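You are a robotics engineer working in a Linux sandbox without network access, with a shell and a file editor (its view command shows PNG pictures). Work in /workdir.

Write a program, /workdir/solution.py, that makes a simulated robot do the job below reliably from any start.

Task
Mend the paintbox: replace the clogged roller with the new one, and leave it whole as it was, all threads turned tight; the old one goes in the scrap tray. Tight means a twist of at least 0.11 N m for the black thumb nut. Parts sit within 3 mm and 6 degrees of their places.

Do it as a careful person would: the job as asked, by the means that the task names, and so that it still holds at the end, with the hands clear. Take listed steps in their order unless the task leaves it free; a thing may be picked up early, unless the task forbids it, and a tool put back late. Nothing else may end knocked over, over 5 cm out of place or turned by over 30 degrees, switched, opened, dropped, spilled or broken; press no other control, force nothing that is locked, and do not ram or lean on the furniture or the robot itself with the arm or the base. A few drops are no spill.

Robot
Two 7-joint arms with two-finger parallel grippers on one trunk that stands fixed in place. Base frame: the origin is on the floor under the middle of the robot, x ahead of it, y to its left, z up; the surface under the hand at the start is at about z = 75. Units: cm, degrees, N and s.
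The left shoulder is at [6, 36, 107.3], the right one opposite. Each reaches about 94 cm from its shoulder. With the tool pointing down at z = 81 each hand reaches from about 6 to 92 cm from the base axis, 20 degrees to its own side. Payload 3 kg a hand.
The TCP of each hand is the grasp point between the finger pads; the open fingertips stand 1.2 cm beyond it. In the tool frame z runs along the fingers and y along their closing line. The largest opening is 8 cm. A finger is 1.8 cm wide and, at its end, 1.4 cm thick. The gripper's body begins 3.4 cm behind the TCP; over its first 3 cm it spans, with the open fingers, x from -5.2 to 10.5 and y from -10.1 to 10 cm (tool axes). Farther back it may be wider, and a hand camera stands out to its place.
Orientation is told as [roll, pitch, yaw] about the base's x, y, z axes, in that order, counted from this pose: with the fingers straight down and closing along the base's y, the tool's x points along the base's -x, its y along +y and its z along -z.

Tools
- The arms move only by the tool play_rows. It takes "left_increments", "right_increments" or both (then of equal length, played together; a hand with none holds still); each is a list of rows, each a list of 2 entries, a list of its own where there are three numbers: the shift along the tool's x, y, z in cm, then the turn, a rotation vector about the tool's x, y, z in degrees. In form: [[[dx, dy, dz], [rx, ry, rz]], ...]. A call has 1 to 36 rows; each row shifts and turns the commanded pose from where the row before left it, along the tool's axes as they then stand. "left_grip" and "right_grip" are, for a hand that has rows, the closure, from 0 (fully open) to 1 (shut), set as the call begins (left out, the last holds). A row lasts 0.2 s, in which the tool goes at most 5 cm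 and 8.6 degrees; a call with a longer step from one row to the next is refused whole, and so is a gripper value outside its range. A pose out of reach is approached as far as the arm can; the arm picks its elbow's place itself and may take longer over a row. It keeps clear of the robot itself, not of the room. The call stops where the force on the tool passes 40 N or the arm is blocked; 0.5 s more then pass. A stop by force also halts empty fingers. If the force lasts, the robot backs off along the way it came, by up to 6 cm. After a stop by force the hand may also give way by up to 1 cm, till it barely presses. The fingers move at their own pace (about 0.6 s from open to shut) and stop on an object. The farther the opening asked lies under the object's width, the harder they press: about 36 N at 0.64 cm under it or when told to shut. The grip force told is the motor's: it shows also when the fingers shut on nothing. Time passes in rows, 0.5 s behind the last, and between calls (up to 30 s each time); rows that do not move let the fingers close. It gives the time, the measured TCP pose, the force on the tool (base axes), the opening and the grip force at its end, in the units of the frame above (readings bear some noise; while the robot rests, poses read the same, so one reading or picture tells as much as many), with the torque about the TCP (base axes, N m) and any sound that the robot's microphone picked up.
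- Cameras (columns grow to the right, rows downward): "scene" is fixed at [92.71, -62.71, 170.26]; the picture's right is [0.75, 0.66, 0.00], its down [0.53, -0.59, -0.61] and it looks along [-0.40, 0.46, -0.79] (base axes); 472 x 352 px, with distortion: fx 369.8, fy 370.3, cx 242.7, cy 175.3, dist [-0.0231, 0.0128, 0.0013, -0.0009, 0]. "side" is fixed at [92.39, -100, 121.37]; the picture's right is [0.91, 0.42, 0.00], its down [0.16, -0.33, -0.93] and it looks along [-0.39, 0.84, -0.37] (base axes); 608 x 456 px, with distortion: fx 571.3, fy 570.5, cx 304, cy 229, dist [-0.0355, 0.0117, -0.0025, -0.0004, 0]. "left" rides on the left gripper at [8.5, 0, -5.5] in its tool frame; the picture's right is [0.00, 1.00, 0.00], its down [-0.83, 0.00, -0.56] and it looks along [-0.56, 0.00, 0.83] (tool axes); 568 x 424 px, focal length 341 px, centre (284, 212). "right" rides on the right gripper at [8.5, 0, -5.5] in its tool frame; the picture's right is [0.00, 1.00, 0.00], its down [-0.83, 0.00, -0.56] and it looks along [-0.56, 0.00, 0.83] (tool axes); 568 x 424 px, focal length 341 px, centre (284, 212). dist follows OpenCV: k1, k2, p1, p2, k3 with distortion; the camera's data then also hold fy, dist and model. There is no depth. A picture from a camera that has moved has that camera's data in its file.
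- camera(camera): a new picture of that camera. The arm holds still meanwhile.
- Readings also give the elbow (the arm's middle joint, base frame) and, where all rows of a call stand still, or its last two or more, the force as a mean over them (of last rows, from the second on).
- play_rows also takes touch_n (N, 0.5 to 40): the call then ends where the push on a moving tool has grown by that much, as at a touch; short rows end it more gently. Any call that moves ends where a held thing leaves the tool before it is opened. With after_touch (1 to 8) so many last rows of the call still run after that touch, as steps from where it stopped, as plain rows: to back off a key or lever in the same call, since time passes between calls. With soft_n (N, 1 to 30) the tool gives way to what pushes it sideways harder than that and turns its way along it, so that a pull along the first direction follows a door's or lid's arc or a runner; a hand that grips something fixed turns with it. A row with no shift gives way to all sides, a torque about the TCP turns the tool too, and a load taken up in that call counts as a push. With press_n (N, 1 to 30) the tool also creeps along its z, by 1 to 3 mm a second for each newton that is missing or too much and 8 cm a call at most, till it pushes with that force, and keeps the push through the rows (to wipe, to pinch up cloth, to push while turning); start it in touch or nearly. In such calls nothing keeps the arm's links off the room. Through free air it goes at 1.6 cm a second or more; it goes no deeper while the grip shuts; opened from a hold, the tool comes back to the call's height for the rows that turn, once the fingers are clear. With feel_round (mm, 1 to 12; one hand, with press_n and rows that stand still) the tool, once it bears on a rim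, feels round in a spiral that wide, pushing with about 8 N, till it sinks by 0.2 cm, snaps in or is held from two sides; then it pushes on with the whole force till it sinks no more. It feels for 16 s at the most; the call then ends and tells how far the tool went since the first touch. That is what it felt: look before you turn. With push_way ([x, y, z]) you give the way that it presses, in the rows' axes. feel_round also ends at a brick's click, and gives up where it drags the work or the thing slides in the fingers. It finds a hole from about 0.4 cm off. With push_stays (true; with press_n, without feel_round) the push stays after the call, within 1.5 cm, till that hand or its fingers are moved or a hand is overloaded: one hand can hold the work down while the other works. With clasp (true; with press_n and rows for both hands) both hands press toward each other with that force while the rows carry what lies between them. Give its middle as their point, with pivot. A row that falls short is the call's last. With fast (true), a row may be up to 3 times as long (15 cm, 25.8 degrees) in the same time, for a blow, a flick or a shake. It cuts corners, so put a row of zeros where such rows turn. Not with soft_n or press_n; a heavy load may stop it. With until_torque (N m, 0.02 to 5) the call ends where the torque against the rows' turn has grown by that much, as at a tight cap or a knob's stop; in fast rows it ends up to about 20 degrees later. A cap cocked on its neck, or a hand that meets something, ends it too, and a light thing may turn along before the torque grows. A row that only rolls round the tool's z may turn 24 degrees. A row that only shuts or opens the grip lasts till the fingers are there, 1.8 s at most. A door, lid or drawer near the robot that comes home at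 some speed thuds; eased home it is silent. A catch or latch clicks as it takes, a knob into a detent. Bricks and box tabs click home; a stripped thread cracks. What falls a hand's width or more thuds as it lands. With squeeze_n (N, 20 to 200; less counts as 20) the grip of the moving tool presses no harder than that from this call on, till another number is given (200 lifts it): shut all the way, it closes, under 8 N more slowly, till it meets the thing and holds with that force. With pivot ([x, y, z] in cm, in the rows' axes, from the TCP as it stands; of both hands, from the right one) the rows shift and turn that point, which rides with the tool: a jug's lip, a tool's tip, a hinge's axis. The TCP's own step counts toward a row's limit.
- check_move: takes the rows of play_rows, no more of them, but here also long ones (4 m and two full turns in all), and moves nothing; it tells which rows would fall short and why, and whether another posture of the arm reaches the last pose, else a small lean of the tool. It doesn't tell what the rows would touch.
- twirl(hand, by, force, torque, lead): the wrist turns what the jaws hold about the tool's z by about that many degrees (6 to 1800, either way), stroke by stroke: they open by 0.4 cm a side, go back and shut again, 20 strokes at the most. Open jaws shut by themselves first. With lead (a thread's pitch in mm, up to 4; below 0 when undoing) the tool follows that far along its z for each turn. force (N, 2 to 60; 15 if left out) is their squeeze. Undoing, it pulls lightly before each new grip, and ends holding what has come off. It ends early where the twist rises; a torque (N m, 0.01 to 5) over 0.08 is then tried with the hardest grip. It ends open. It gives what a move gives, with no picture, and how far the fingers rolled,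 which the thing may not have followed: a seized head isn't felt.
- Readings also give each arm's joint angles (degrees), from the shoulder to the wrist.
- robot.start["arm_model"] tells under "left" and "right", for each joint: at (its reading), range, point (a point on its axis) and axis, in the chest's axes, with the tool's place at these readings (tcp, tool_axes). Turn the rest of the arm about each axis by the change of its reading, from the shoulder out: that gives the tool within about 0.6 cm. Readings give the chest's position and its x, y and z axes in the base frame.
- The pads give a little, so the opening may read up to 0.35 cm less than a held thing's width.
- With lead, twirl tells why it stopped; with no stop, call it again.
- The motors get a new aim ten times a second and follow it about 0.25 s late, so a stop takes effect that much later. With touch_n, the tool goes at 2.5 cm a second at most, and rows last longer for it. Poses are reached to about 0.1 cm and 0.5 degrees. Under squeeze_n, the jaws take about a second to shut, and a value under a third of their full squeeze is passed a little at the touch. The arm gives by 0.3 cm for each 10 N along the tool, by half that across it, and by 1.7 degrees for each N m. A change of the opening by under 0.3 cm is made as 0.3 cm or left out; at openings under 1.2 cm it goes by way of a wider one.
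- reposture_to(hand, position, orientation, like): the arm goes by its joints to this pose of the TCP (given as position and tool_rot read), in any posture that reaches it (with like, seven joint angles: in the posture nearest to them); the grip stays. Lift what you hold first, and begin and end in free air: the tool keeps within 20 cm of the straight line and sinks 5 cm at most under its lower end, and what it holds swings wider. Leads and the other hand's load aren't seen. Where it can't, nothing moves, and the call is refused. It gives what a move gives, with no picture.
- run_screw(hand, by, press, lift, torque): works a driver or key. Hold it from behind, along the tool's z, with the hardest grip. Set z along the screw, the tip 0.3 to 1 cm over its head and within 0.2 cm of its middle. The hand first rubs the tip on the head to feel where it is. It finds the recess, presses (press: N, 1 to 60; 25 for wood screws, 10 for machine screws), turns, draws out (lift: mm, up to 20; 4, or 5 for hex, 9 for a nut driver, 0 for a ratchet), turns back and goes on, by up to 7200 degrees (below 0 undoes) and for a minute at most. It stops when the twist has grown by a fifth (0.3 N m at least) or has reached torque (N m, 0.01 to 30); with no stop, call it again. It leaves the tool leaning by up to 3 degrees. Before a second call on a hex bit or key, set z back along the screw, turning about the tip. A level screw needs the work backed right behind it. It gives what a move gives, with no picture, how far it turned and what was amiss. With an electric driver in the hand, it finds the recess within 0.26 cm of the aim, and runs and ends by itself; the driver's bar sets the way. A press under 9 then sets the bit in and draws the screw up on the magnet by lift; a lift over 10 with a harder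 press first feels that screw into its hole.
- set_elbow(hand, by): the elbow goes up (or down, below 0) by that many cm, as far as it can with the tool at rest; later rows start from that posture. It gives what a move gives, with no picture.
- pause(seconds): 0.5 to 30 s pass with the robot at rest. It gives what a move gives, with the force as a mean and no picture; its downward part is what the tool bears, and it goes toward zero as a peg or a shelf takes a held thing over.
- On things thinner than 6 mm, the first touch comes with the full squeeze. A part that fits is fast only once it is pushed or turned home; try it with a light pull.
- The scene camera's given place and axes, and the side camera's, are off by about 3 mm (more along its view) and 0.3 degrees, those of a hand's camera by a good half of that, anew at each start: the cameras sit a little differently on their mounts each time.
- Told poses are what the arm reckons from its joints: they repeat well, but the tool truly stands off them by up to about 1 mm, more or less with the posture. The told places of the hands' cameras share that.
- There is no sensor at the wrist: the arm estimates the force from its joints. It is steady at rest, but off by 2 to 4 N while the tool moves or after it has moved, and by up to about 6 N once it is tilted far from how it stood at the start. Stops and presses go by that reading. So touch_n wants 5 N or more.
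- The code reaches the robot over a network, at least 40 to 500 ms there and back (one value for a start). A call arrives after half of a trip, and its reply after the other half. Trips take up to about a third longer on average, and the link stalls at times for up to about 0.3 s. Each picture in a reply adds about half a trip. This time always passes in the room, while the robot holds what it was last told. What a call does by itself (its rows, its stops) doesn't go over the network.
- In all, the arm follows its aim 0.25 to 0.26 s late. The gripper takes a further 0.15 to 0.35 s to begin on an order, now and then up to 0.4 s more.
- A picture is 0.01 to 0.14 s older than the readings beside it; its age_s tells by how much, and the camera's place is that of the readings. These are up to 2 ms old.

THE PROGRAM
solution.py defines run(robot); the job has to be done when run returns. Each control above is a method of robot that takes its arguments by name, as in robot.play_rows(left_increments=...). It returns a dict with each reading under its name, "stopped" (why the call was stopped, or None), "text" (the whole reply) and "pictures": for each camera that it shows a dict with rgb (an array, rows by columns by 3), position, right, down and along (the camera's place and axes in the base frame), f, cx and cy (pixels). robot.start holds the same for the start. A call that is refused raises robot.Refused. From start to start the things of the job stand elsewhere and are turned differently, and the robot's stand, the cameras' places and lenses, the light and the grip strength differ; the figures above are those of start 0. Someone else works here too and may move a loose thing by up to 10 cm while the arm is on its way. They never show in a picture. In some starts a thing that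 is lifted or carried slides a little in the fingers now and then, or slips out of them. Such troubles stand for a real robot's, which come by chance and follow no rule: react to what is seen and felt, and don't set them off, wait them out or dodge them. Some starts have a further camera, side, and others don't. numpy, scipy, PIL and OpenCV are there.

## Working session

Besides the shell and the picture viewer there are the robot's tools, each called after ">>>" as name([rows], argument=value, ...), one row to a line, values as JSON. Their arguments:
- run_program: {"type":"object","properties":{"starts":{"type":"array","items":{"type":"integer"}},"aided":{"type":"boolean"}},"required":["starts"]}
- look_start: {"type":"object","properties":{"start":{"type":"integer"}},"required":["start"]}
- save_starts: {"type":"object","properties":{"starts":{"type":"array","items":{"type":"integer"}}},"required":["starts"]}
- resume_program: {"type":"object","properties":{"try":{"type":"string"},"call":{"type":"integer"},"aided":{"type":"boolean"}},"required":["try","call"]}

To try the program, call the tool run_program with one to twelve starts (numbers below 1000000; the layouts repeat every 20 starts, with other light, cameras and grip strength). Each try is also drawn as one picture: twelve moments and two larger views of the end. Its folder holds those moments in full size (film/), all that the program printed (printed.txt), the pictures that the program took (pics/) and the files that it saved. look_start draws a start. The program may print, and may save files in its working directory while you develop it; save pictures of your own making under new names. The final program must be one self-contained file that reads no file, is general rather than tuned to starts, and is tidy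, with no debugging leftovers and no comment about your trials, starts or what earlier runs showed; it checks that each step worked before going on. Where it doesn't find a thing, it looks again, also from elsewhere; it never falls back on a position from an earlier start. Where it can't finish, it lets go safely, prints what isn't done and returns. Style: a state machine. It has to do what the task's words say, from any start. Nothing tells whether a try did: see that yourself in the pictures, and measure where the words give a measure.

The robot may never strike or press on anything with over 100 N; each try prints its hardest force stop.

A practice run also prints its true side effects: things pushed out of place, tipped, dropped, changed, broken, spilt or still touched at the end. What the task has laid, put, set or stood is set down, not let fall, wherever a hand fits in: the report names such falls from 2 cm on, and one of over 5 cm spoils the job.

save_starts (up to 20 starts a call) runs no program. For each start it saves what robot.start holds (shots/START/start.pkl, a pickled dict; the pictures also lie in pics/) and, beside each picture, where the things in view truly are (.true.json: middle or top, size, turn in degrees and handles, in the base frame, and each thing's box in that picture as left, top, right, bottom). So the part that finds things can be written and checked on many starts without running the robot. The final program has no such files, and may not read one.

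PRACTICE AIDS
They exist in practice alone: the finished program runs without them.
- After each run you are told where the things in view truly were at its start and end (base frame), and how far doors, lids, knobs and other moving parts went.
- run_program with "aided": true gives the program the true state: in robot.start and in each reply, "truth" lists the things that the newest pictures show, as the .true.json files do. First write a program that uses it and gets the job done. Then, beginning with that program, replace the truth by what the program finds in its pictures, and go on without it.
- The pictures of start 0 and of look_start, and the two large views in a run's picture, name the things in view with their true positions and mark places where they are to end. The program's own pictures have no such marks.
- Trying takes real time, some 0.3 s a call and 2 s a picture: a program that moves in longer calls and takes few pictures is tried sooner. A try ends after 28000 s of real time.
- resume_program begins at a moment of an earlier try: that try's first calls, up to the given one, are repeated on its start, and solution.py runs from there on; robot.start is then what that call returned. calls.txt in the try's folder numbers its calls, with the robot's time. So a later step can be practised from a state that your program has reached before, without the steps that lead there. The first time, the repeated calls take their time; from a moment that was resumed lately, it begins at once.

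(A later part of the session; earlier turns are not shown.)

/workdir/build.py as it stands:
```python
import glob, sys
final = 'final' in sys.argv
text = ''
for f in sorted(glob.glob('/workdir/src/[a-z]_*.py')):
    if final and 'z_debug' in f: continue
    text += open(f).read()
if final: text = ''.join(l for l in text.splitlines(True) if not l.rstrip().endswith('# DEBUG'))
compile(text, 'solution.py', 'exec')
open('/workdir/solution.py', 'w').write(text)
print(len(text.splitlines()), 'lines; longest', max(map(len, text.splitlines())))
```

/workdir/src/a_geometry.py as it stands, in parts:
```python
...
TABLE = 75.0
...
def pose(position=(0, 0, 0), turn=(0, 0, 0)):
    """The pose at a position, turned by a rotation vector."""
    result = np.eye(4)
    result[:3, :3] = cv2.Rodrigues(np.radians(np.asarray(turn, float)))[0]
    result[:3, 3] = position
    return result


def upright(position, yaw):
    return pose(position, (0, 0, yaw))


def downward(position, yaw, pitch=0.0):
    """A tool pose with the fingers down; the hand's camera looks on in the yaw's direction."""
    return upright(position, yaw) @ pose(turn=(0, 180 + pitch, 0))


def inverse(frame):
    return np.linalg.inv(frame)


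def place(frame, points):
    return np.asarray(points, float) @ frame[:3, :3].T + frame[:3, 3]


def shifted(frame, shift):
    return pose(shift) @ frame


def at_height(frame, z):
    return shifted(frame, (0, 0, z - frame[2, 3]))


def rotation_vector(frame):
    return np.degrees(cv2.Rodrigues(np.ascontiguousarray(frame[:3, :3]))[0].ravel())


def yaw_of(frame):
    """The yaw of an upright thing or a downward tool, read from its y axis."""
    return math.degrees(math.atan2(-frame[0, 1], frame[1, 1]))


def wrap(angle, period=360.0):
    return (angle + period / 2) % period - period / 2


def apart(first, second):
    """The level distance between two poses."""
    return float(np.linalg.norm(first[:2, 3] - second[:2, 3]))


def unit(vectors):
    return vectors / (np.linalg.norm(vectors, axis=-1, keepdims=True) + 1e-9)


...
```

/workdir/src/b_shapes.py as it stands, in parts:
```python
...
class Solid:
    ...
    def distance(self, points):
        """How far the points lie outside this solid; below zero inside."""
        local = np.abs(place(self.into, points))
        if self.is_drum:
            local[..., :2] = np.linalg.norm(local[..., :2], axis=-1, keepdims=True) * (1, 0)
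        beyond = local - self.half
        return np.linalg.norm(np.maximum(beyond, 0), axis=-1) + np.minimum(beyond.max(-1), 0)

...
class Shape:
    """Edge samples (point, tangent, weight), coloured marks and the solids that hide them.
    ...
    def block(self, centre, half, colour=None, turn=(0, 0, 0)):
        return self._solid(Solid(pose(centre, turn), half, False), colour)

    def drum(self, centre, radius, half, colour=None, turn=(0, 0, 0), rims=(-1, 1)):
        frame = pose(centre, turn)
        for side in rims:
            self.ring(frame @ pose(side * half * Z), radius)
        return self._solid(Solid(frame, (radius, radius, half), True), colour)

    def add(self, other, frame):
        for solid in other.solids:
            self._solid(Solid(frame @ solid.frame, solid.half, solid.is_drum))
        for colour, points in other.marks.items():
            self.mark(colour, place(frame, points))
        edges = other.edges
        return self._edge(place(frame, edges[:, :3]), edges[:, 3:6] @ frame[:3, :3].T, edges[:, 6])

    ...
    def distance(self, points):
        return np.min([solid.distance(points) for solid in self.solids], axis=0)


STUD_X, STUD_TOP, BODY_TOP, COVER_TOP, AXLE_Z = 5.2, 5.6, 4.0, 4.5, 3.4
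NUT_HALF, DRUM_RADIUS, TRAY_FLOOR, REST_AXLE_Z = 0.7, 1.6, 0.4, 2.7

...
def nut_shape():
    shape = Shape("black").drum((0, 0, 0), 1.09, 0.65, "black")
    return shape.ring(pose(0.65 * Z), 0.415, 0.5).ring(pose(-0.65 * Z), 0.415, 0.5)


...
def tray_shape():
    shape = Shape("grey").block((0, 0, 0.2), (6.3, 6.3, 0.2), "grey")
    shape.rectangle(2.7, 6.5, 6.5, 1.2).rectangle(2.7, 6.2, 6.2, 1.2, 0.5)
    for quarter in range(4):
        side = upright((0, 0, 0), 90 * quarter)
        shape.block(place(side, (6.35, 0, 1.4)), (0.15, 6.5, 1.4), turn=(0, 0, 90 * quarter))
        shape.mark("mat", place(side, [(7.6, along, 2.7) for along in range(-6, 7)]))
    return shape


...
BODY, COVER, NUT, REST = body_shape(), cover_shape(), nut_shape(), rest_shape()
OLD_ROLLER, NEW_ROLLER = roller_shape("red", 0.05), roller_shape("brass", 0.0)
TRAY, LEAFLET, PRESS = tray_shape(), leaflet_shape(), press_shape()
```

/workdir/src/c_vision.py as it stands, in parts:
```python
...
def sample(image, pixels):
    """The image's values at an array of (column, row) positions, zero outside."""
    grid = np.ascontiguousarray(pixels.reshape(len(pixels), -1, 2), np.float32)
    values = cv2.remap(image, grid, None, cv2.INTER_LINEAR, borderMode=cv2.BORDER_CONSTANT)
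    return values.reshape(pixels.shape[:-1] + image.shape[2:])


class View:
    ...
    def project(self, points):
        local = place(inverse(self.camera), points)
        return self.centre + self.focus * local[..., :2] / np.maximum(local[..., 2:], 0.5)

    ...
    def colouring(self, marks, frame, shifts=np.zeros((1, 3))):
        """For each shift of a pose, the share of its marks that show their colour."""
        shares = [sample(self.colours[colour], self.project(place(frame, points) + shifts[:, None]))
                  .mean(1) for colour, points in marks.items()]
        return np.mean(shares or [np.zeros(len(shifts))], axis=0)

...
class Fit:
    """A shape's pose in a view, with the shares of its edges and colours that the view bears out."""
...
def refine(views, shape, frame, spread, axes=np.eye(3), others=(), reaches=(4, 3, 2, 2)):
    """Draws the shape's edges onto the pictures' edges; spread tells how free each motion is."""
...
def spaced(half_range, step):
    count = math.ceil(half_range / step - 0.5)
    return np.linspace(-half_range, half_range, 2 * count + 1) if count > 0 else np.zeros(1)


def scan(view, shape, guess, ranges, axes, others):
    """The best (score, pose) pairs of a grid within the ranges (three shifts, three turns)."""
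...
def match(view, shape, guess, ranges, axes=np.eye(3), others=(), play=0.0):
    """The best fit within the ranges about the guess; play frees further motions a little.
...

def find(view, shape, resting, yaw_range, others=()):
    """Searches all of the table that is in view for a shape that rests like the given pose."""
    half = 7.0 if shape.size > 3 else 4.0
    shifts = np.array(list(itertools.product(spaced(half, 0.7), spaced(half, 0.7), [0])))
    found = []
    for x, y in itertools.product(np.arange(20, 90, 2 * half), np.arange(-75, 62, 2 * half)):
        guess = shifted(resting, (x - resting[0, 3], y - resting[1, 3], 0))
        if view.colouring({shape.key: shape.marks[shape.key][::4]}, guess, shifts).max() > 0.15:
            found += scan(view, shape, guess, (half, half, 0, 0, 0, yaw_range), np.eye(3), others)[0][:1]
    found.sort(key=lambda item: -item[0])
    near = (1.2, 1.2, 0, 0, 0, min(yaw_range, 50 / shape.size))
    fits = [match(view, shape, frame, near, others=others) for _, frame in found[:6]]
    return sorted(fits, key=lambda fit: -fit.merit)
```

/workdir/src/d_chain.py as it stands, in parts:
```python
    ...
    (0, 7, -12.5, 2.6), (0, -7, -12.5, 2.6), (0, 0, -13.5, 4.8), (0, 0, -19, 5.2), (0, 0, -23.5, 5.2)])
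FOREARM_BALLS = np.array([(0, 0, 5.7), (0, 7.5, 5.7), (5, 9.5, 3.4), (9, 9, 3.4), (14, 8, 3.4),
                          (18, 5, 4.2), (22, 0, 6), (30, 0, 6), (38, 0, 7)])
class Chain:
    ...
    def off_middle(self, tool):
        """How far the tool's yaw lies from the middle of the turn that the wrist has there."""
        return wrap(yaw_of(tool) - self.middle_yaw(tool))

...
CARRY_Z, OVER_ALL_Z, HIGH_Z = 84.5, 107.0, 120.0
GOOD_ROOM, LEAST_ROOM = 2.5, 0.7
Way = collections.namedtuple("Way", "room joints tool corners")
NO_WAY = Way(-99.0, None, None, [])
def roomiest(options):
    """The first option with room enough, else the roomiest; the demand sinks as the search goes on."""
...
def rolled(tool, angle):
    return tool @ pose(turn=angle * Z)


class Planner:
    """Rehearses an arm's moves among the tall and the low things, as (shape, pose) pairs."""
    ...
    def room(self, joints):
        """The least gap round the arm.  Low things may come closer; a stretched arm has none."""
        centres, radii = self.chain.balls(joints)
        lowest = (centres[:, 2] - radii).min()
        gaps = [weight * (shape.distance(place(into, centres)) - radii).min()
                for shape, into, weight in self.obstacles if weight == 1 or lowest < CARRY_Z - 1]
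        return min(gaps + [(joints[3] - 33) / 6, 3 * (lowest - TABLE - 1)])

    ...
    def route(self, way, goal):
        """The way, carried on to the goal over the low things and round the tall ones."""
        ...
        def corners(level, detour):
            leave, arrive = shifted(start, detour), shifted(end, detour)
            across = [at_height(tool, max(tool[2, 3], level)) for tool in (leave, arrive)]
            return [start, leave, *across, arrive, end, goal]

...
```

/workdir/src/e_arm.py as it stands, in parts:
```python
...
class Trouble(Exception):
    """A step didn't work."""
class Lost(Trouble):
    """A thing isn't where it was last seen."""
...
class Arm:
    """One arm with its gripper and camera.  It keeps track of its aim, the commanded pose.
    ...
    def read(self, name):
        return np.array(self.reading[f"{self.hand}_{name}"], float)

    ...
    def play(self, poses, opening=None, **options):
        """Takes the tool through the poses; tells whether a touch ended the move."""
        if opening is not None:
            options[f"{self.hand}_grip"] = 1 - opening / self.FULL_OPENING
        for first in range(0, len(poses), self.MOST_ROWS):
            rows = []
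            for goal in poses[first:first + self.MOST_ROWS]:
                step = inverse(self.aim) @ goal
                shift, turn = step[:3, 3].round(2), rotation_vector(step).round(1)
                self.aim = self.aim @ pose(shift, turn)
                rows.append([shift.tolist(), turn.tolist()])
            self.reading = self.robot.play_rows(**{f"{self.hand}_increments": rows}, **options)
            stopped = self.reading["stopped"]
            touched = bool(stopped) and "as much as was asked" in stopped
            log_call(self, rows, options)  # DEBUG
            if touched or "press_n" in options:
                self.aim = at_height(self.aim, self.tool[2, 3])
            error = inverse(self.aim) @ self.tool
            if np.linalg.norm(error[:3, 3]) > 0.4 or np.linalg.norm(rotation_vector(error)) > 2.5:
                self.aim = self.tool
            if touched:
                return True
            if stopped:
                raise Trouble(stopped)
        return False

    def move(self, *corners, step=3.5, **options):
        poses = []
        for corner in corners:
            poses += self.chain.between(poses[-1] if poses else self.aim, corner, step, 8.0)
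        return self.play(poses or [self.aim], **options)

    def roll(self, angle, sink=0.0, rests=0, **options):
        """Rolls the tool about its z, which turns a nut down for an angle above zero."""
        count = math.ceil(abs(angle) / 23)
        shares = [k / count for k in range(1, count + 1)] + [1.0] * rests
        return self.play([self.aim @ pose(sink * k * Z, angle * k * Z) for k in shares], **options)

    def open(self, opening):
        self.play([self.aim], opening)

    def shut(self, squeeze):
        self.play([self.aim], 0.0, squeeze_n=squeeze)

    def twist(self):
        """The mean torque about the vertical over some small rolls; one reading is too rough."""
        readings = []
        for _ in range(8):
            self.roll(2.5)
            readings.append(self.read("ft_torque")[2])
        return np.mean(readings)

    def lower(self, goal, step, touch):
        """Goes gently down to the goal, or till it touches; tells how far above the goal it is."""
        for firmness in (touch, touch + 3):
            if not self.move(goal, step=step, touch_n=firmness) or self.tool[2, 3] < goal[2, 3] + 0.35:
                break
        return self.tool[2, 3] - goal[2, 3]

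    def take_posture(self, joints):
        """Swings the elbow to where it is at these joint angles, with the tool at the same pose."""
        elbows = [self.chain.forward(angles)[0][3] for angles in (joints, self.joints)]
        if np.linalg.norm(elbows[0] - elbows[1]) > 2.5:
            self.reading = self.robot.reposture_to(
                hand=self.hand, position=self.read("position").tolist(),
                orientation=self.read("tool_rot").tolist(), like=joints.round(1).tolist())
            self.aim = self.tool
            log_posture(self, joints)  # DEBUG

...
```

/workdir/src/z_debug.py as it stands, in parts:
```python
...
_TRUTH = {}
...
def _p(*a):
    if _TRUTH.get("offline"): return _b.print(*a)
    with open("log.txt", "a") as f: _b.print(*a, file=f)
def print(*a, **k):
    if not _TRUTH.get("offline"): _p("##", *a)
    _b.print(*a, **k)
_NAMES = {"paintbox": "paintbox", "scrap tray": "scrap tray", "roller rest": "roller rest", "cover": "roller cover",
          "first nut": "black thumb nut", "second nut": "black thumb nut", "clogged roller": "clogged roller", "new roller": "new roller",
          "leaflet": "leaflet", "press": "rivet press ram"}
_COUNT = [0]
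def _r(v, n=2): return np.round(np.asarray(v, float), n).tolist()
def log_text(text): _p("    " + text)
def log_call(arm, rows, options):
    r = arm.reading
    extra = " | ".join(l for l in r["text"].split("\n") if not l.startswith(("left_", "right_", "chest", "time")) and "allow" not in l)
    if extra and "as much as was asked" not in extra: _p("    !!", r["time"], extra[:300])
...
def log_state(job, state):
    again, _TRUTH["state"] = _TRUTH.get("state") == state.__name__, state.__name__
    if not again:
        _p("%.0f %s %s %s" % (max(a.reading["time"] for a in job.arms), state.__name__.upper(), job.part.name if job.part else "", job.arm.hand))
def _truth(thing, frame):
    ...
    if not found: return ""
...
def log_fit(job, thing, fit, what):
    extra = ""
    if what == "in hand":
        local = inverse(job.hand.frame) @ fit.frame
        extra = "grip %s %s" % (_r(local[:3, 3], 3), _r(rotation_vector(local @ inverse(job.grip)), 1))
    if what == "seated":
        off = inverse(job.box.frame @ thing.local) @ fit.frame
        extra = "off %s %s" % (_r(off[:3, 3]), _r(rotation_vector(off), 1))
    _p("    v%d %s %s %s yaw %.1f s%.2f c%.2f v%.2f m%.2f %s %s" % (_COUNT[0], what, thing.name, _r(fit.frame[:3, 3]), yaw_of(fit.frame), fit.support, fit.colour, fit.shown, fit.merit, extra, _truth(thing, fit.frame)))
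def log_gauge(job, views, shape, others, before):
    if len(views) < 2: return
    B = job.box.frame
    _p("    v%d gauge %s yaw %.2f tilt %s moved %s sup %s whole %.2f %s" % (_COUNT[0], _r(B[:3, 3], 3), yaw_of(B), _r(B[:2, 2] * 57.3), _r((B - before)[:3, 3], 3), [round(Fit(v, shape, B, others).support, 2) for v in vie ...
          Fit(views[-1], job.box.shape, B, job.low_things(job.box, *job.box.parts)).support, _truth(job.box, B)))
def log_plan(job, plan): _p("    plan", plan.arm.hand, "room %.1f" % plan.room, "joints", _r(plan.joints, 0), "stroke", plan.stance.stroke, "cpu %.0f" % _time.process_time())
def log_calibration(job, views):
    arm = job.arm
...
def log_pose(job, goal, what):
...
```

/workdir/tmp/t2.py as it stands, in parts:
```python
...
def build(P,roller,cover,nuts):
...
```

```bash
cd /workdir; cp -r src /workdir/tmp/src_016; python3 - <<'E'
import re
def sub(f,a,b,n=1):
    s=open(f).read(); assert s.count(a)>=1,(f,a); assert n!=1 or s.count(a)==1,(f,a,s.count(a)); open(f,'w').write(s.replace(a,b))
f='src/b_shapes.py'
sub(f,'shape = Shape("grey").block((0, 0, 0.2), (6.3, 6.3, 0.2), "grey")','shape = Shape("mat").block((0, 0, 0.2), (6.3, 6.3, 0.2), "grey")')
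sub(f,'NUT_HALF, DRUM_RADIUS, TRAY_FLOOR, REST_AXLE_Z = 0.7, 1.6, 0.4, 2.7','NUT_RADIUS, NUT_HALF, DRUM_RADIUS, TRAY_FLOOR, REST_AXLE_Z = 1.09, 0.7, 1.6, 0.35, 2.7')
sub(f,'drum((0, 0, 0), 1.09, 0.65, "black")','drum((0, 0, 0), NUT_RADIUS, 0.65, "black")')
f='src/c_vision.py'
s=open(f).read(); i=s.index('def find(')
open(f,'w').write(s[:i]+'''def find(view, shape, resting, reach, yaw_range, others=()):
    """The best fits of a shape that rests like the given pose, within (x, y) reach of that pose."""
    half = 7.0 if shape.size > 3 else 4.0
    shifts = np.array(list(itertools.product(spaced(half, 0.7), spaced(half, 0.7), [0])))
    counts = [round(length / (2 * half)) for length in reach]
    found = []
    for tile in itertools.product(*(range(-count, count + 1) for count in counts), [0]):
        guess = shifted(resting, 2 * half * np.array(tile))
        if view.colouring({shape.key: shape.marks[shape.key][::4]}, guess, shifts).max() > 0.15:
            found += scan(view, shape, guess, (half, half, 0, 0, 0, yaw_range), np.eye(3), ())[0][:2]
    found.sort(key=lambda item: -item[0])
    near = (1.2, 1.2, 0, 0, 0, min(yaw_range, 50 / shape.size))
    starts = distinct([frame for _, frame in found], 1.2)[:6]
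    fits = [match(view, shape, frame, near, others=others) for frame in starts]
    return sorted(fits, key=lambda fit: -fit.merit)
''')
sub('src/a_geometry.py','def unit(vectors):','''def distinct(frames, gap):
    """The poses, less those that lie within the gap of an earlier one."""
    kept = []
    for frame in frames:
        if all(apart(frame, other) > gap for other in kept):
            kept.append(frame)
    return kept


def unit(vectors):''')
f='src/d_chain.py'
sub(f,'''        """The least gap round the arm.  Low things may come closer; a stretched arm has none."""''','''        """The least gap round the arm.  Low things may come closer; an arm that is stretched or
        near a joint's limit has none."""''')
sub(f,'''        return min(gaps + [(joints[3] - 33) / 6, 3 * (lowest - TABLE - 1)])''','''        to_limit = np.abs(self.chain.limits - joints[:, None]).min()
        return min(gaps + [(joints[3] - 33) / 6, to_limit / 7, 3 * (lowest - TABLE - 1)])''')
sub(f,'''FOREARM_BALLS = np.array''','''FINGER_POINTS = np.array(list(itertools.product(np.linspace(-0.9, 0.9, 7), np.linspace(0, 1.4, 5), (1.2, 0, -1.5))))
FOREARM_BALLS = np.array''')
f='src/e_arm.py'
s=open(f).read(); i=s.index('    def lower('); j=s.index('    def take_posture')
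open(f,'w').write(s[:i]+'''    def lower(self, goal, step, touch, beyond=0.0):
        """Goes gently down to the goal and so far beyond it, or till it touches; tells how far
        above the goal it is.  An early touch may be the arm's own noise, so it is tried again."""
        for firmness in (touch, touch + 3):
            touched = self.move(shifted(goal, -beyond * Z), step=step, touch_n=firmness)
            if not touched or self.tool[2, 3] < goal[2, 3] + 0.2:
                break
        return self.tool[2, 3] - goal[2, 3]

    def feel_for_hole(self):
        still = {f"{self.hand}_increments": [[[0, 0, 0], [0, 0, 0]]] * 3}
        self.reading = self.robot.play_rows(**still, press_n=6, feel_round=3)
        self.aim = self.tool
        log_call(self, [], {})  # DEBUG

'''+s[j:])
sub(f,'if touched or "press_n" in options:','if touched:')
E
cat > src/f_things.py <<'E'


# ---------------------------------------------------------------- the things of the job

def held(depth, yaw, pitch=0.0):
    """A part's pose in the tool's frame, with the part's origin so far beyond the TCP."""
    return pose(depth * Z) @ inverse(downward((0, 0, 0), yaw, pitch))


def spins(step):
    return [pose(turn=angle * Z) for angle in range(0, 360, step)]


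class Thing:
    """Something that stands on the table and may hold parts.  It has no frame until it is found."""

    def __init__(self, name, bare, yaw=0, yaw_range=0):
        self.name, self.bare, self.yaw, self.yaw_range = name, bare, yaw, yaw_range
        self.frame, self.parts = None, []

    def shape_with(self, parts):
        shape = Shape(self.bare.key or next((part.shape.key for part in parts), "wood"))
        shape.add(self.bare, np.eye(4))
        for part in parts:
            shape.add(part.shape, part.local)
        return shape

    @property
    def shape(self):
        return self.shape_with(self.parts)

    @property
    def levelled(self):
        return upright((*self.frame[:2, 3], TABLE), yaw_of(self.frame))


class Part:
    """A part of the paintbox.  Its local pose is told in the frame of what holds it.  A part is
    astray where it has come to lie by mishap, until it is put down anew.

    WIDTH and OPENING are the fingers' when shut on it and when round it, HOVER is the height
    from which it is lowered, and REACH how far its ends lie out from a round part's.  LYING holds
    its poses on a level top, each with the yaws that differ; ASKEW is how far off it may rest on
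    its seat, and PLAY how far it may be turned in it."""
    SQUEEZE, REACH, THREAD = 30, 0.0, 0.0

    def __init__(self, name, shape, home):
        self.name, self.shape, self.home = name, shape, home
        self.holder, self.local, self.astray = None, home, False

    @property
    def frame(self):
        return self.holder.frame @ self.local

    @frame.setter
    def frame(self, frame):
        self.local = inverse(self.holder.frame) @ frame

    def give_to(self, holder, local):
        if self.holder:
            self.holder.parts.remove(self)
        holder.parts.append(self)
        self.holder, self.local = holder, local

    def sits(self, local, seat):
        off = inverse(seat) @ local
        return np.linalg.norm(off[:3, 3]) < 0.3 and abs(self.AXIS @ off[:3, :3] @ self.AXIS) > 0.99

    def alike(self):
        """The local poses that differ from the part's own only by its symmetry."""
        return [self.local]

    def lying(self, grip):
        """The pose in which the part is put on a level top from this grip."""
        return self.LYING[0][0]


class Nut(Part):
    WIDTH, OPENING, SQUEEZE, HOVER = 2.15, 2.75, 20, 2.0
    LYING = [(pose(NUT_HALF * Z), 0), (pose(NUT_RADIUS * Z, -90 * Y), 90)]
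    AXIS, ASKEW, PLAY = Z, np.array([0.5, 0.5, 0.9, 20, 20, 0]), 0
    THREAD, PITCH, SEATED = 0.6, 0.1, 0.22
    GRIP, MOST_PITCH = held(0.75, 0), 38
    tight = True

    @property
    def on_side(self):
        return abs(self.frame[2, 2]) < 0.7

    def grips(self):
        if self.on_side:
            return [held(0.6, 0, 75), held(0.6, 0, 90)]
        return [self.GRIP] + ([held(0.9, 0, 20), held(1.0, 0, 35)] if self.astray else [])

    def alike(self):
        return [self.local @ turn for turn in ([pose(), pose(turn=180 * X)] if self.on_side else spins(30))]

    def lying(self, grip):
        """A nut that was taken on its side is put down so steeply that it tips onto its face."""
        tilt = max(0.0, math.acos(np.clip(-grip[2, 2], -1, 1)) - math.radians(self.MOST_PITCH))
        return pose((NUT_RADIUS * math.sin(tilt) + NUT_HALF * math.cos(tilt)) * Z, -math.degrees(tilt) * Y)


class Cover(Part):
    WIDTH, OPENING, HOVER, REACH = 3.35, 4.6, 2.3, 4.0
    LYING = [(pose(), 90)]
    AXIS, ASKEW, PLAY = X, np.array([4, 3, 1.6, 12, 12, 25]), 6

    def grips(self):
        return [held(1.95, 0), held(1.95, 180)]


class Roller(Part):
    WIDTH, OPENING, HOVER = 3.15, 4.0, 3.0
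    LYING = [(pose(DRUM_RADIUS * Z), 90), (pose(1.88 * Z, 37 * X), 180)]
    AXIS, ASKEW, PLAY = Y, np.array([2.5, 1.2, 0.9, 20, 0, 45]), 10

    def grips(self):
        return [held(0.4, yaw, pitch) for pitch in ((0, 20, 35) if self.astray else (0,)) for yaw in (-90, 90)]


class BareMat:
    """Which points of the table are bare mat, as a view shows it."""
    CELL, CORNER, CELLS = 0.5, np.array([15.0, -45.0]), (120, 200)

    def __init__(self, view, things):
        mat = cv2.morphologyEx(view.colours["mat"], cv2.MORPH_CLOSE, np.ones((7, 7)))
        level = self.CORNER + self.CELL * np.dstack(np.indices(self.CELLS))
        self.points = np.dstack([level, np.full(self.CELLS, TABLE)])
        self.bare = sample(mat, view.project(self.points)) > 0.4
        for shape, frame in things:
            self.occupy(shape, frame)

    def occupy(self, shape, frame):
        self.bare &= shape.distance(place(inverse(frame), self.points + 0.4 * Z)) > 0.5

    def frames_for(self, part, grip, box, shoulder):
        """Spot by spot, the poses in which the part can be put on bare mat, handy to the box."""
        clearance = self.CELL * cv2.distanceTransform(
            np.pad(self.bare, 1).astype(np.uint8), cv2.DIST_L2, 5)[1:-1, 1:-1]
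        spots = self.points[::5, ::5][clearance[::5, ::5] > 4.5]
        from_box, from_shoulder = (np.linalg.norm((spots - point)[:, :2], axis=1) for point in (box, shoulder))
        costs = np.abs(from_box - 17) + 0.3 * np.abs(from_shoulder - 45)
        for spot in spots[np.argsort(costs)[:60]]:
            frames = [pose(spot) @ spin @ part.lying(grip) for spin in spins(45)]
            ends = [place(frame, [part.REACH * X, -part.REACH * X])[:, :2] for frame in frames]
            clear = sample(clearance, ((np.array(ends) - self.CORNER) / self.CELL)[..., ::-1])
            yield [frame for frame, gaps in zip(frames, clear) if gaps.min() > 4.3]
E
cat > src/g_job.py <<'E'


# ---------------------------------------------------------------- the job

VANTAGES = [(50, 21), (42, 4), (46, 34), (58, 8)]
WORK_MIDDLE, WORK_REACH = (48, -5, TABLE), (28, 70)
SEARCH_Z, SEARCH_SHIFTS = 97.0, [0 * X, -14 * X, 16 * Y, -16 * Y, 14 * X]
FOUND, SEEN, GLIMPSED = 0.5, 0.55, 0.4
BOX_PLAY = np.array([0, 0, 0.3, 0.3, 0.3, 0])
STROKES = (270, 180, 90)
TIGHT_TWIST, FIRM_SQUEEZE, HARD_SQUEEZE = 0.11, 28, 36
MOST_TROUBLES = 30

Stance = collections.namedtuple("Stance", "room way local stroke")
Plan = collections.namedtuple("Plan", "room arm joints grip stance")


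class Job:
    """The state machine.  Each state is a method that returns the next one."""

    def __init__(self, robot):
        self.robot = robot
        self.arms = [Arm(robot, "left"), Arm(robot, "right")]
        self.arm = self.arms[0]
        self.table, self.hand = Thing("table", Shape()), Thing("hand", Shape())
        self.table.frame = np.eye(4)
        self.box, self.tray = Thing("paintbox", BODY, 90, 90), Thing("scrap tray", TRAY, 0, 45)
        self.rest = Thing("roller rest", REST, 90, 90)
        self.leaflet, self.press = Thing("leaflet", LEAFLET, 0, 20), Thing("press", PRESS)
        self.cover = Cover("cover", COVER, pose(BODY_TOP * Z))
        self.old = Roller("clogged roller", OLD_ROLLER, pose(AXLE_Z * Z))
        self.new = Roller("new roller", NEW_ROLLER, pose(AXLE_Z * Z))
        self.nuts = [Nut(name, NUT, pose((side * STUD_X, 0, COVER_TOP + NUT_HALF)))
                     for name, side in (("first nut", -1), ("second nut", 1))]
        for part in (self.old, self.cover, *self.nuts):
            part.give_to(self.box, part.home)
        self.new.give_to(self.rest, pose(REST_AXLE_Z * Z))
        self.part = self.target = self.grip = self.stance = self.mat = self.trouble = self.lost = None
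        self.heights, self.twists, self.turned = [], [], 0.0
        self.tried, self.failed_puts, self.grip_is_known = [], 0, True

    def run(self):
        state, troubles = self.survey, 0
        while state:
            try:
                log_state(self, state)  # DEBUG
                state = state()
            except (Trouble, self.robot.Refused) as trouble:
                print(f"Trouble in state {state.__name__}: {trouble}")
                self.trouble, troubles = trouble, troubles + 1
                state = None if state == self.give_up else (
                    self.recover if troubles <= MOST_TROUBLES else self.give_up)
        undone = dict.fromkeys(f"the {part.name}" for part, _ in self.tasks())
        print("Not finished. Still to be done: " + ", ".join(undone) if undone else "The paintbox is mended.")

    # ------------------------------------------------------------ what is known

    def tasks(self):
        """The (part, where it goes) pairs that are due, in their order."""
        closing = (self.cover, *self.nuts)
        strays = [(part, self.table) for part in (self.new, *closing) if part.astray]
        scrap = [] if self.scrapped() else [(self.old, self.tray)]
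        if self.new.holder is self.box:
            return strays + scrap + [(part, self.box) for part in closing if part.holder is not self.box
                                     or part in self.nuts and not part.tight]
        return (strays + [(part, self.table) for part in closing[::-1] if part.holder is self.box]
                + scrap + [(self.new, self.box)])

    def scrapped(self):
        return self.old.holder is self.table and np.abs(
            place(inverse(self.tray.frame), self.old.frame[:3, 3])).max() < 5.5

    def low_things(self, *left_out):
        """The (shape, pose) pairs of the known things on the table and in the hand."""
        holders = [thing for thing in (self.box, self.tray, self.rest) if thing.frame is not None]
        parts = [part for holder in (*holders, self.table, self.hand) for part in holder.parts]
        return ([(thing.bare, thing.frame) for thing in holders if thing not in left_out]
                + [(part.shape, part.frame) for part in parts if part not in left_out])

    def planner(self, arm):
        tall = [(thing.bare, thing.frame) for thing in (self.leaflet, self.press)
                if thing.frame is not None]
        return Planner(arm.chain, tall, self.low_things(self.part))

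    # ------------------------------------------------------------ moving and looking

    def travel(self, goal, **options):
        """Takes the hand to the goal; under the carrying height it goes down by feel."""
        way = self.planner(self.arm).route(self.arm.way, goal)
        if way.room < LEAST_ROOM / 2:
            raise Trouble("the arm has no free way")
        low = goal[2, 3] <= CARRY_Z - 0.3
        self.arm.move(*(way.corners[:-1] if low else way.corners), **options)
        if low and self.arm.lower(goal, 0.5, 9) > 0.3:
            raise Trouble("the hand met something on its way down")

    def look(self):
        """A new view; it also tells how a held part sits in the fingers."""
        view = self.arm.look()
        self.hand.frame = view.tool
        for part in self.hand.parts:
            self.check_grip()
            ranges = (0, 0, 0.5, 0, 0, 0) if part in self.nuts else (0.5, 0, 0.5, 0, 10, 0)
            fit = match(view, part.shape, part.frame, ranges, view.tool[:3, :3],
                        play=np.array([0, 0.02, 0, 0.3, 0, 0.3]))
            log_fit(self, part, fit, "in hand")  # DEBUG
            self.grip_is_known = fit.support > (GLIMPSED if part in self.nuts else SEEN)
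            if self.grip_is_known:
                part.frame = fit.frame
        return view

    def look_down_on(self, point, z, yaw):
        """A view of a point from this height, or None if the hand can't get there."""
        arm, planner = self.arm, self.planner(self.arm)
        tools = [downward((*point[:2], z), yaw + turn) @ pose((z - CARRY_Z) / 3 * X) for turn in (0, 180)]
        tools.sort(key=lambda tool: abs(arm.chain.off_middle(tool)))
        way = roomiest(planner.route(arm.way, tool) for tool in tools)
        if way.room < LEAST_ROOM:
            return None
        arm.move(*way.corners)
        return self.look()

    @property
    def gripping(self):
        return abs(self.arm.opening - self.part.WIDTH) < 0.25

    def check_grip(self):
        if not self.gripping:
            raise Lost(self.part)

    def sight(self, thing, view, reach=1.2):
        """Finds a thing or a lying part again, near to where it was."""
        if isinstance(thing, Part):
            guess, yaw, play, left_out = thing.frame, thing.PLAY, 0.0, [thing]
        else:
            guess, yaw, play, left_out = thing.levelled, 6, BOX_PLAY, [thing, *thing.parts]
        fit = match(view, thing.shape, guess, (reach, reach, 0, 0, 0, yaw),
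                    others=self.low_things(*left_out), play=play)
        log_fit(self, thing, fit, "sight")  # DEBUG
        if fit.support < SEEN or fit.colour < 0.03:
            raise Lost(thing)
        thing.frame = fit.frame

    def gauge_box(self, views):
        """The box's pose from the edges of its body and nuts; the cover and the roller have play."""
        nuts = [nut for nut in self.nuts if nut.holder is self.box]
        shape, others = self.box.shape_with(nuts), self.low_things(self.box, *nuts)
        frame = refine(views, shape, self.box.frame, BOX_PLAY + (0.3, 0.3, 0, 0, 0, 2),
                       others=others, reaches=(3, 2, 2))
        log_gauge(self, views, shape, others, frame)  # DEBUG
        if min(Fit(view, shape, frame, others).support for view in views) < FOUND:
            raise Lost(self.box)
        self.box.frame = frame

    def line_up(self, thing, tool_pose):
        """Brings the hand just over its work, by a look from above and one from close by.
        The box is first seen with the hand turned across it."""
        arm, planner = self.arm, self.planner(self.arm)
        self.tried.append(tool_pose())
        hover = shifted(tool_pose(), self.part.HOVER * Z)
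        above = at_height(hover, max(CARRY_Z, hover[2, 3] + 1.5))
        if thing is self.box:
            asides = sorted((rolled(above, angle) for angle in (90, -90)),
                            key=lambda tool: abs(arm.chain.off_middle(tool)))
            asides += [above @ pose(7 * side * Y) for side in (1, -1)] + [above]
            best = roomiest(planner.route(planner.route(arm.way, aside), hover)._replace(tool=aside)
                            for aside in asides)
            above = above if best is NO_WAY else best.tool
        self.travel(above)
        first = self.look()
        self.sight(thing, first)
        self.travel(shifted(tool_pose(), self.part.HOVER * Z))
        second = self.look()
        if thing is self.box:
            self.gauge_box([first, second])
        else:
            self.sight(thing, second, 0.5)

    # ------------------------------------------------------------ planning

    def promise(self, tool):
        """The most room that a tool pose can count for: little where it has failed more than once,
        or where the fingers have to go close by something to get round a part that is astray."""
        tries = sum(apart(tool, other) < 1 and np.linalg.norm(rotation_vector(inverse(other) @ tool)) < 12
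                    for other in self.tried)
        rooms = [LEAST_ROOM + 9 / 4 ** tries]
        if self.part.astray:
            finger = FINGER_POINTS + self.part.OPENING / 2 * Y
            points = place(tool, np.vstack([finger, finger * (1, -1, 1)]))
            rooms += [1.3 + 4 * shape.distance(place(inverse(frame), points)).min()
                      for shape, frame in self.low_things(self.part)]
        return min(rooms)

    def best_stance(self, planner, way, holder, choices, grip):
        """The roomiest way for the hand to work on the part at one of its local poses in a holder;
        the choices come in groups, the better ones first."""
        strokes = (0,)
        if self.part in self.nuts and (holder is self.box or not self.part.astray):
            strokes = STROKES if holder is self.box else (90,)
        way, into_tool = Way(99.0, way.joints, way.tool, []), inverse(grip)

        def stances():
            for group, stroke in itertools.product(choices, strokes):
                tools = [(holder.frame @ local @ into_tool, local) for local in group]
                for tool, local in sorted(tools, key=lambda item: abs(planner.chain.off_middle(item[0]))):
                    visit = planner.visit(way, tool, stroke)
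                    yield Stance(min(visit.room, self.promise(tool)), visit, local, stroke)
        return roomiest(stances())

    def pick_stance(self, planner, way, grip):
        part = self.part
        choices = [part.alike()]
        if part in (self.old, self.new) and part.holder is not self.box:
            choices.append([part.local @ pose(turn=lean * Y) for lean in (-18, 18)])
        return self.best_stance(planner, way, part.holder, choices, grip)

    def put_stance(self, planner, way, grip):
        part = self.part
        if self.target is self.table:
            choices = self.mat.frames_for(part, grip, self.box.frame[:3, 3], planner.chain.shoulder)
        elif self.target is self.tray:
            choices = [[pose(TRAY_FLOOR * Z) @ spin @ part.lying(grip) for spin in spins(45)]]
        elif part in self.nuts:
            choices = [[part.home @ spin for spin in spins(30)]]
        else:
            choices = [[part.home @ spin] for spin in spins(360 if part is self.cover else 180)]
        return self.best_stance(planner, way, self.target, choices, grip)

    def plans(self):
        """Ways to take the part and bring it to its target, those of the arm at work first."""
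        grips = self.part.grips()[:1 if self.part in self.nuts and self.part.holder is self.box else None]
        for arm in sorted(self.arms, key=lambda arm: arm is not self.arm):
            planner = self.planner(arm)
            for joints, grip in itertools.product(arm.postures, grips):
                pick = put = self.pick_stance(planner, Way(99.0, joints, arm.overview, []), grip)
                if pick.room >= LEAST_ROOM and not self.part.holder is self.target is self.box:
                    put = self.put_stance(planner, pick.way, grip)
                yield Plan(min(pick.room, put.room), arm, joints, grip, pick)

    # ------------------------------------------------------------ states: finding things

    def survey(self):
        """Both hands look over the table from high up, from further places while a thing is missing."""
        for arm in self.arms:
            arm.move(at_height(arm.aim, HIGH_Z), arm.parked)
        merits = dict.fromkeys((self.box, self.rest, self.tray, self.leaflet, self.press), FOUND)
        for x, y in VANTAGES:
            missing = [thing for thing, merit in merits.items() if merit <= FOUND]
            for arm in self.arms if missing else ():
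                arm.move(downward((x, y * arm.side, HIGH_Z), 0, 20))
                view = arm.look()
                arm.move(arm.parked)
                for thing in missing:
                    resting = upright(WORK_MIDDLE, thing.yaw)
                    for fit in find(view, thing.shape, resting, WORK_REACH, thing.yaw_range)[:1]:
                        log_fit(self, thing, fit, "survey")  # DEBUG
                        if fit.merit > merits[thing]:
                            merits[thing], thing.frame = fit.merit, fit.frame
        for thing in (self.box, self.rest, self.tray):
            if thing.frame is None:
                print(f"The {thing.name} wasn't found.")
                return None
        return self.choose

    def choose(self):
        """Takes the next task, with a new look over the table."""
        self.travel(self.arm.overview)
        self.mat = BareMat(self.look(), self.low_things())
        if not self.tasks():
            return self.finish
        self.part, self.target = self.tasks()[0]
        self.failed_puts = 0
        return self.plan

    def plan(self):
        """Picks the arm, its posture and its grip for the task."""
        plan = roomiest(self.plans())
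        if plan.room < LEAST_ROOM:
            raise Trouble(f"neither arm has room to move the {self.part.name}")
        log_plan(self, plan)  # DEBUG
        if plan.arm is not self.arm:
            self.travel(self.arm.parked)
            self.arm = plan.arm
        self.travel(self.arm.overview, opening=self.part.OPENING)
        self.arm.take_posture(plan.joints)
        if not self.arm.calibrated:
            return self.calibrate
        self.grip, self.stance, self.part.local = plan.grip, plan.stance, plan.stance.local
        return self.approach

    def calibrate(self):
        """Finds how the camera truly sits on the hand, by rolling the hand over the box."""
        arm, planner = self.arm, self.planner(self.arm)
        middles = sorted((downward(at_height(self.box.frame, CARRY_Z + 0.5)[:3, 3], yaw)
                          for yaw in range(0, 360, 30)), key=lambda tool: abs(arm.chain.off_middle(tool)))
        stance = roomiest(Stance(planner.visit(arm.way, middle, stroke).room, None, middle, stroke)
                          for stroke in STROKES for middle in middles)
        if stance.room < LEAST_ROOM:
            raise Trouble("the hand has no room over the paintbox")
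        self.travel(stance.local)
        views, frames = [], []
        for share in (-1 / 2, 1 / 3, 1 / 3, 1 / 3):
            arm.roll(share * stance.stroke)
            views.append(self.look())
            self.sight(self.box, views[-1])
            frames.append(self.box.frame)
        arm.roll(-stance.stroke / 2)
        if max(apart(frame, frames[0]) for frame in frames) > 1.2:
            raise Lost(self.box)
        arm.mount, self.box.frame = calibrate(views, self.box.shape, frames, ())
        arm.calibrated = True
        log_calibration(self, views)  # DEBUG
        return self.plan

    # ------------------------------------------------------------ states: taking a part

    def approach(self):
        """Brings the open fingers down round the part."""
        part, arm = self.part, self.arm

        def tool_pose():
            return part.frame @ inverse(self.grip)
        self.line_up(self.box if part.holder is self.box else part, tool_pose)
        arm.move(shifted(tool_pose(), (part.HOVER - 0.2) * Z))
        if abs(arm.lower(tool_pose(), 0.5, 8)) > 0.25:
            raise Trouble(f"the fingers met something beside the {part.name}")
        log_pose(self, tool_pose(), "at part")  # DEBUG
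        return self.begin_turning if part in self.nuts and part.holder is self.box else self.grasp

    def grasp(self):
        """Shuts the fingers.  A nut is gripped twice, crosswise, which centres it on the hand."""
        part, arm = self.part, self.arm
        crosswise = part in self.nuts and not part.astray
        if crosswise:
            arm.roll(-45)
            arm.shut(part.SQUEEZE)
            self.check_grip()
            centred = self.look().tool
            arm.open(part.OPENING)
            arm.roll(90)
        arm.shut(part.SQUEEZE)
        self.check_grip()
        if crosswise:
            self.grip = shifted(self.grip, X * (inverse(self.look().tool) @ centred)[0, 3])
        return self.lift

    def lift(self):
        part, arm = self.part, self.arm
        self.hand.frame = arm.tool
        part.give_to(self.hand, self.grip)
        arm.move(shifted(arm.aim, part.HOVER * Z), step=0.4)
        arm.move(at_height(arm.aim, max(arm.aim[2, 3], CARRY_Z)), step=2)
        self.look()
        return self.carry

    # ------------------------------------------------------------ states: turning a nut

    def begin_turning(self):
        """Rolls the open fingers back for the first stroke."""
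        self.heights, self.twists, self.turned, self.part.tight = [], [], 0.0, False
        down = self.target is self.box
        self.arm.roll(self.stance.stroke / 2 * (-1 if down else 1))
        return self.screw if down else self.unscrew

    def nut_height(self):
        """How far the nut between the fingers stands above its seat, by a new look at it and the box."""
        nut, view = self.part, self.look()
        shape = self.box.shape_with([part for part in self.box.parts if part is not nut])
        fit = match(view, shape, self.box.frame, (0.4, 0.4, 0, 0, 0, 2), others=[(NUT, nut.frame)])
        log_text(f"box moved {_r((fit.frame - self.box.frame)[:3, 3])} {yaw_of(fit.frame) - yaw_of(self.box.frame):.1f} s{fit.support:.2f} tool-stud {_r((view.tool - fit.frame @ nut.local)[:3, 3])}")  # DEBUG
        if fit.support < GLIMPSED:
            raise Lost(self.box)
        self.box.frame = fit.frame
        fit = match(view, NUT, nut.frame, (0, 0.2, 0.3, 0, 0, 0), view.tool[:3, :3], self.low_things(nut))
        log_fit(self, nut, fit, "height")  # DEBUG
        if fit.support < GLIMPSED:
            raise Lost(nut)
        nut.local = at_height(nut.local, (inverse(self.box.frame) @ fit.frame)[2, 3])
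        return nut.local[2, 3] - nut.home[2, 3]

    def stroke(self, angle, squeeze, sink):
        """Follows the nut to where it was last seen, grips it and turns it."""
        arm = self.arm
        off = (self.part.frame @ inverse(Nut.GRIP) - arm.aim)[:3, 3]
        if np.linalg.norm(off[:2]) < 0.2:
            off[:2] = 0
        if np.linalg.norm(off) > 0.08:
            arm.move(shifted(arm.aim, off))
        arm.shut(squeeze)
        self.check_grip()
        arm.roll(angle, sink)
        self.turned += abs(angle)

    def unscrew(self):
        """One stroke that turns the nut up its stud, until it rises no more."""
        nut, arm = self.part, self.arm
        height = self.nut_height()
        self.heights.append((self.turned, height))
        earlier = [height for turned, height in self.heights if turned <= self.turned - 450]
        log_text(f"turned {self.turned:.0f} height {height:.3f}")  # DEBUG
        if earlier and height - earlier[-1] < 0.05:
            if height < nut.THREAD - 0.15:
                raise Trouble(f"the {nut.name} doesn't turn")
            self.stroke(-45, nut.SQUEEZE, 0)
            return self.lift
        angle, squeeze = (self.stance.stroke, nut.SQUEEZE) if self.turned else (25, HARD_SQUEEZE)
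        self.stroke(-angle, squeeze, -np.clip(nut.THREAD - height, 0, angle / 360 * nut.PITCH))
        arm.open(nut.OPENING)
        arm.roll(angle)
        return self.unscrew

    def screw(self):
        """One light stroke that runs the nut down its stud, until the fingers slip on the seated nut."""
        nut, arm = self.part, self.arm
        height = self.nut_height()
        self.heights.append((self.turned, height))
        log_text(f"turned {self.turned:.0f} height {height:.3f}")  # DEBUG
        to_go = min(nut.THREAD, self.heights[0][1] + 0.1) - self.turned / 360 * nut.PITCH
        if height < nut.SEATED and to_go < -0.02:
            return self.tighten
        earlier = [height for turned, height in self.heights if turned <= self.turned - 700]
        if earlier and height > max(nut.SEATED, earlier[-1] - 0.05):
            nut.astray = True
            raise Trouble(f"the {nut.name} doesn't go down its stud")
        angle = self.stance.stroke
        self.stroke(angle, nut.SQUEEZE, np.clip(height, 0, angle / 360 * nut.PITCH))
        arm.open(nut.OPENING)
        arm.roll(-angle)
        return self.screw

    def tighten(self):
        """One firm stroke, and the twist that the nut then holds against the fingers."""
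        nut, arm = self.part, self.arm
        start = arm.aim
        self.stroke(46, FIRM_SQUEEZE if len(self.twists) < 3 else HARD_SQUEEZE, 0)
        loaded = arm.twist()
        arm.open(nut.OPENING)
        self.twists.append(loaded - arm.twist())
        arm.roll(wrap(yaw_of(arm.aim) - yaw_of(start)))
        height = self.nut_height()
        log_text(f"height {height:.3f} twist {self.twists[-1]:.2f} loaded {loaded:.2f}")  # DEBUG
        nut.tight = height < nut.SEATED and len(self.twists) > 1 and np.mean(self.twists[-2:]) >= TIGHT_TWIST
        if not nut.tight and len(self.twists) >= 8:
            raise Trouble(f"the {nut.name} doesn't get tight")
        return self.release if nut.tight else self.tighten

    # ------------------------------------------------------------ states: putting a part

    def carry(self):
        """Brings the held part over its target, or to the table for a new grip if that keeps failing."""
        part, arm = self.part, self.arm
        if self.failed_puts > 1:
            self.target = self.table
        self.stance = self.put_stance(self.planner(arm), arm.way, part.local)
        if self.stance.room < LEAST_ROOM / 2:
            raise Trouble(f"the hand has no room to put the {part.name} down")
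        if self.target is self.table:
            self.mat.occupy(part.shape, self.stance.local)
            self.travel(shifted(self.put_pose(), part.HOVER * Z))
            self.look()
        else:
            self.line_up(self.target, self.put_pose)
        if self.target is self.box and not self.grip_is_known:
            raise Trouble(f"the {part.name} has slid in the fingers")
        return self.set_on_stud if part in self.nuts and self.target is self.box else self.set_down

    def put_pose(self):
        return self.target.frame @ self.stance.local @ inverse(self.part.local)

    def touch_down(self, goal, start):
        """Lowers the part from this high over the goal till it bears; tells how far above the goal."""
        self.arm.move(shifted(goal, start * Z))
        log_pose(self, goal, "over")  # DEBUG
        above = self.arm.lower(goal, 0.12, 6, beyond=0.5)
        log_pose(self, goal, "down")  # DEBUG
        self.check_grip()
        if above < -0.35 and self.target is self.box:
            raise Lost(self.box)
        return above

    def set_down(self):
        part = self.part
        above = self.touch_down(self.put_pose(), part.HOVER - 0.3)
        if above > (0.3 if self.grip_is_known and not part.astray else 0.9):
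            raise Trouble(f"the {part.name} met something {above:.1f} cm too high")
        if self.target is self.box:
            part.give_to(self.box, self.stance.local)
        else:
            frame, level = self.target.frame @ self.stance.local, TRAY_FLOOR * (self.target is self.tray)
            part.give_to(self.table, upright((*frame[:2, 3], TABLE + level), yaw_of(frame)) @ part.LYING[0][0])
        part.astray = False
        return self.release

    def set_on_stud(self):
        """Sets the nut on the thread's start; where it bears on the stud's end, the hand feels round."""
        nut, arm = self.part, self.arm
        goal = shifted(self.put_pose(), nut.THREAD * Z)
        if 0.2 < self.touch_down(goal, 0.9) < 0.75:
            arm.feel_for_hole()
            log_pose(self, goal, "felt")  # DEBUG
            self.check_grip()
        if arm.tool[2, 3] - goal[2, 3] > 0.25:
            raise Trouble(f"the {nut.name} didn't go onto its stud")
        nut.give_to(self.box, shifted(self.stance.local, nut.THREAD * Z))
        self.box.frame = shifted(self.box.frame, (arm.tool - goal)[:3, 3] * (0.5, 0.5, 0))
        arm.open(nut.OPENING)
        return self.begin_turning

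    def release(self):
        """Lets go, rises, and checks that the part lies where it should."""
        part, arm = self.part, self.arm
        arm.open(part.OPENING)
        arm.move(shifted(arm.aim, (part.HOVER + 0.7) * Z), step=0.7)
        view = self.look()
        if self.target is not self.table:
            self.sight(self.target, view, 0.5)
        if self.target is self.box:
            self.gauge_box([view])
            self.check_seat(part, view)
        else:
            self.sight(part, view)
        self.tried = []
        return self.choose

    def check_seat(self, part, view):
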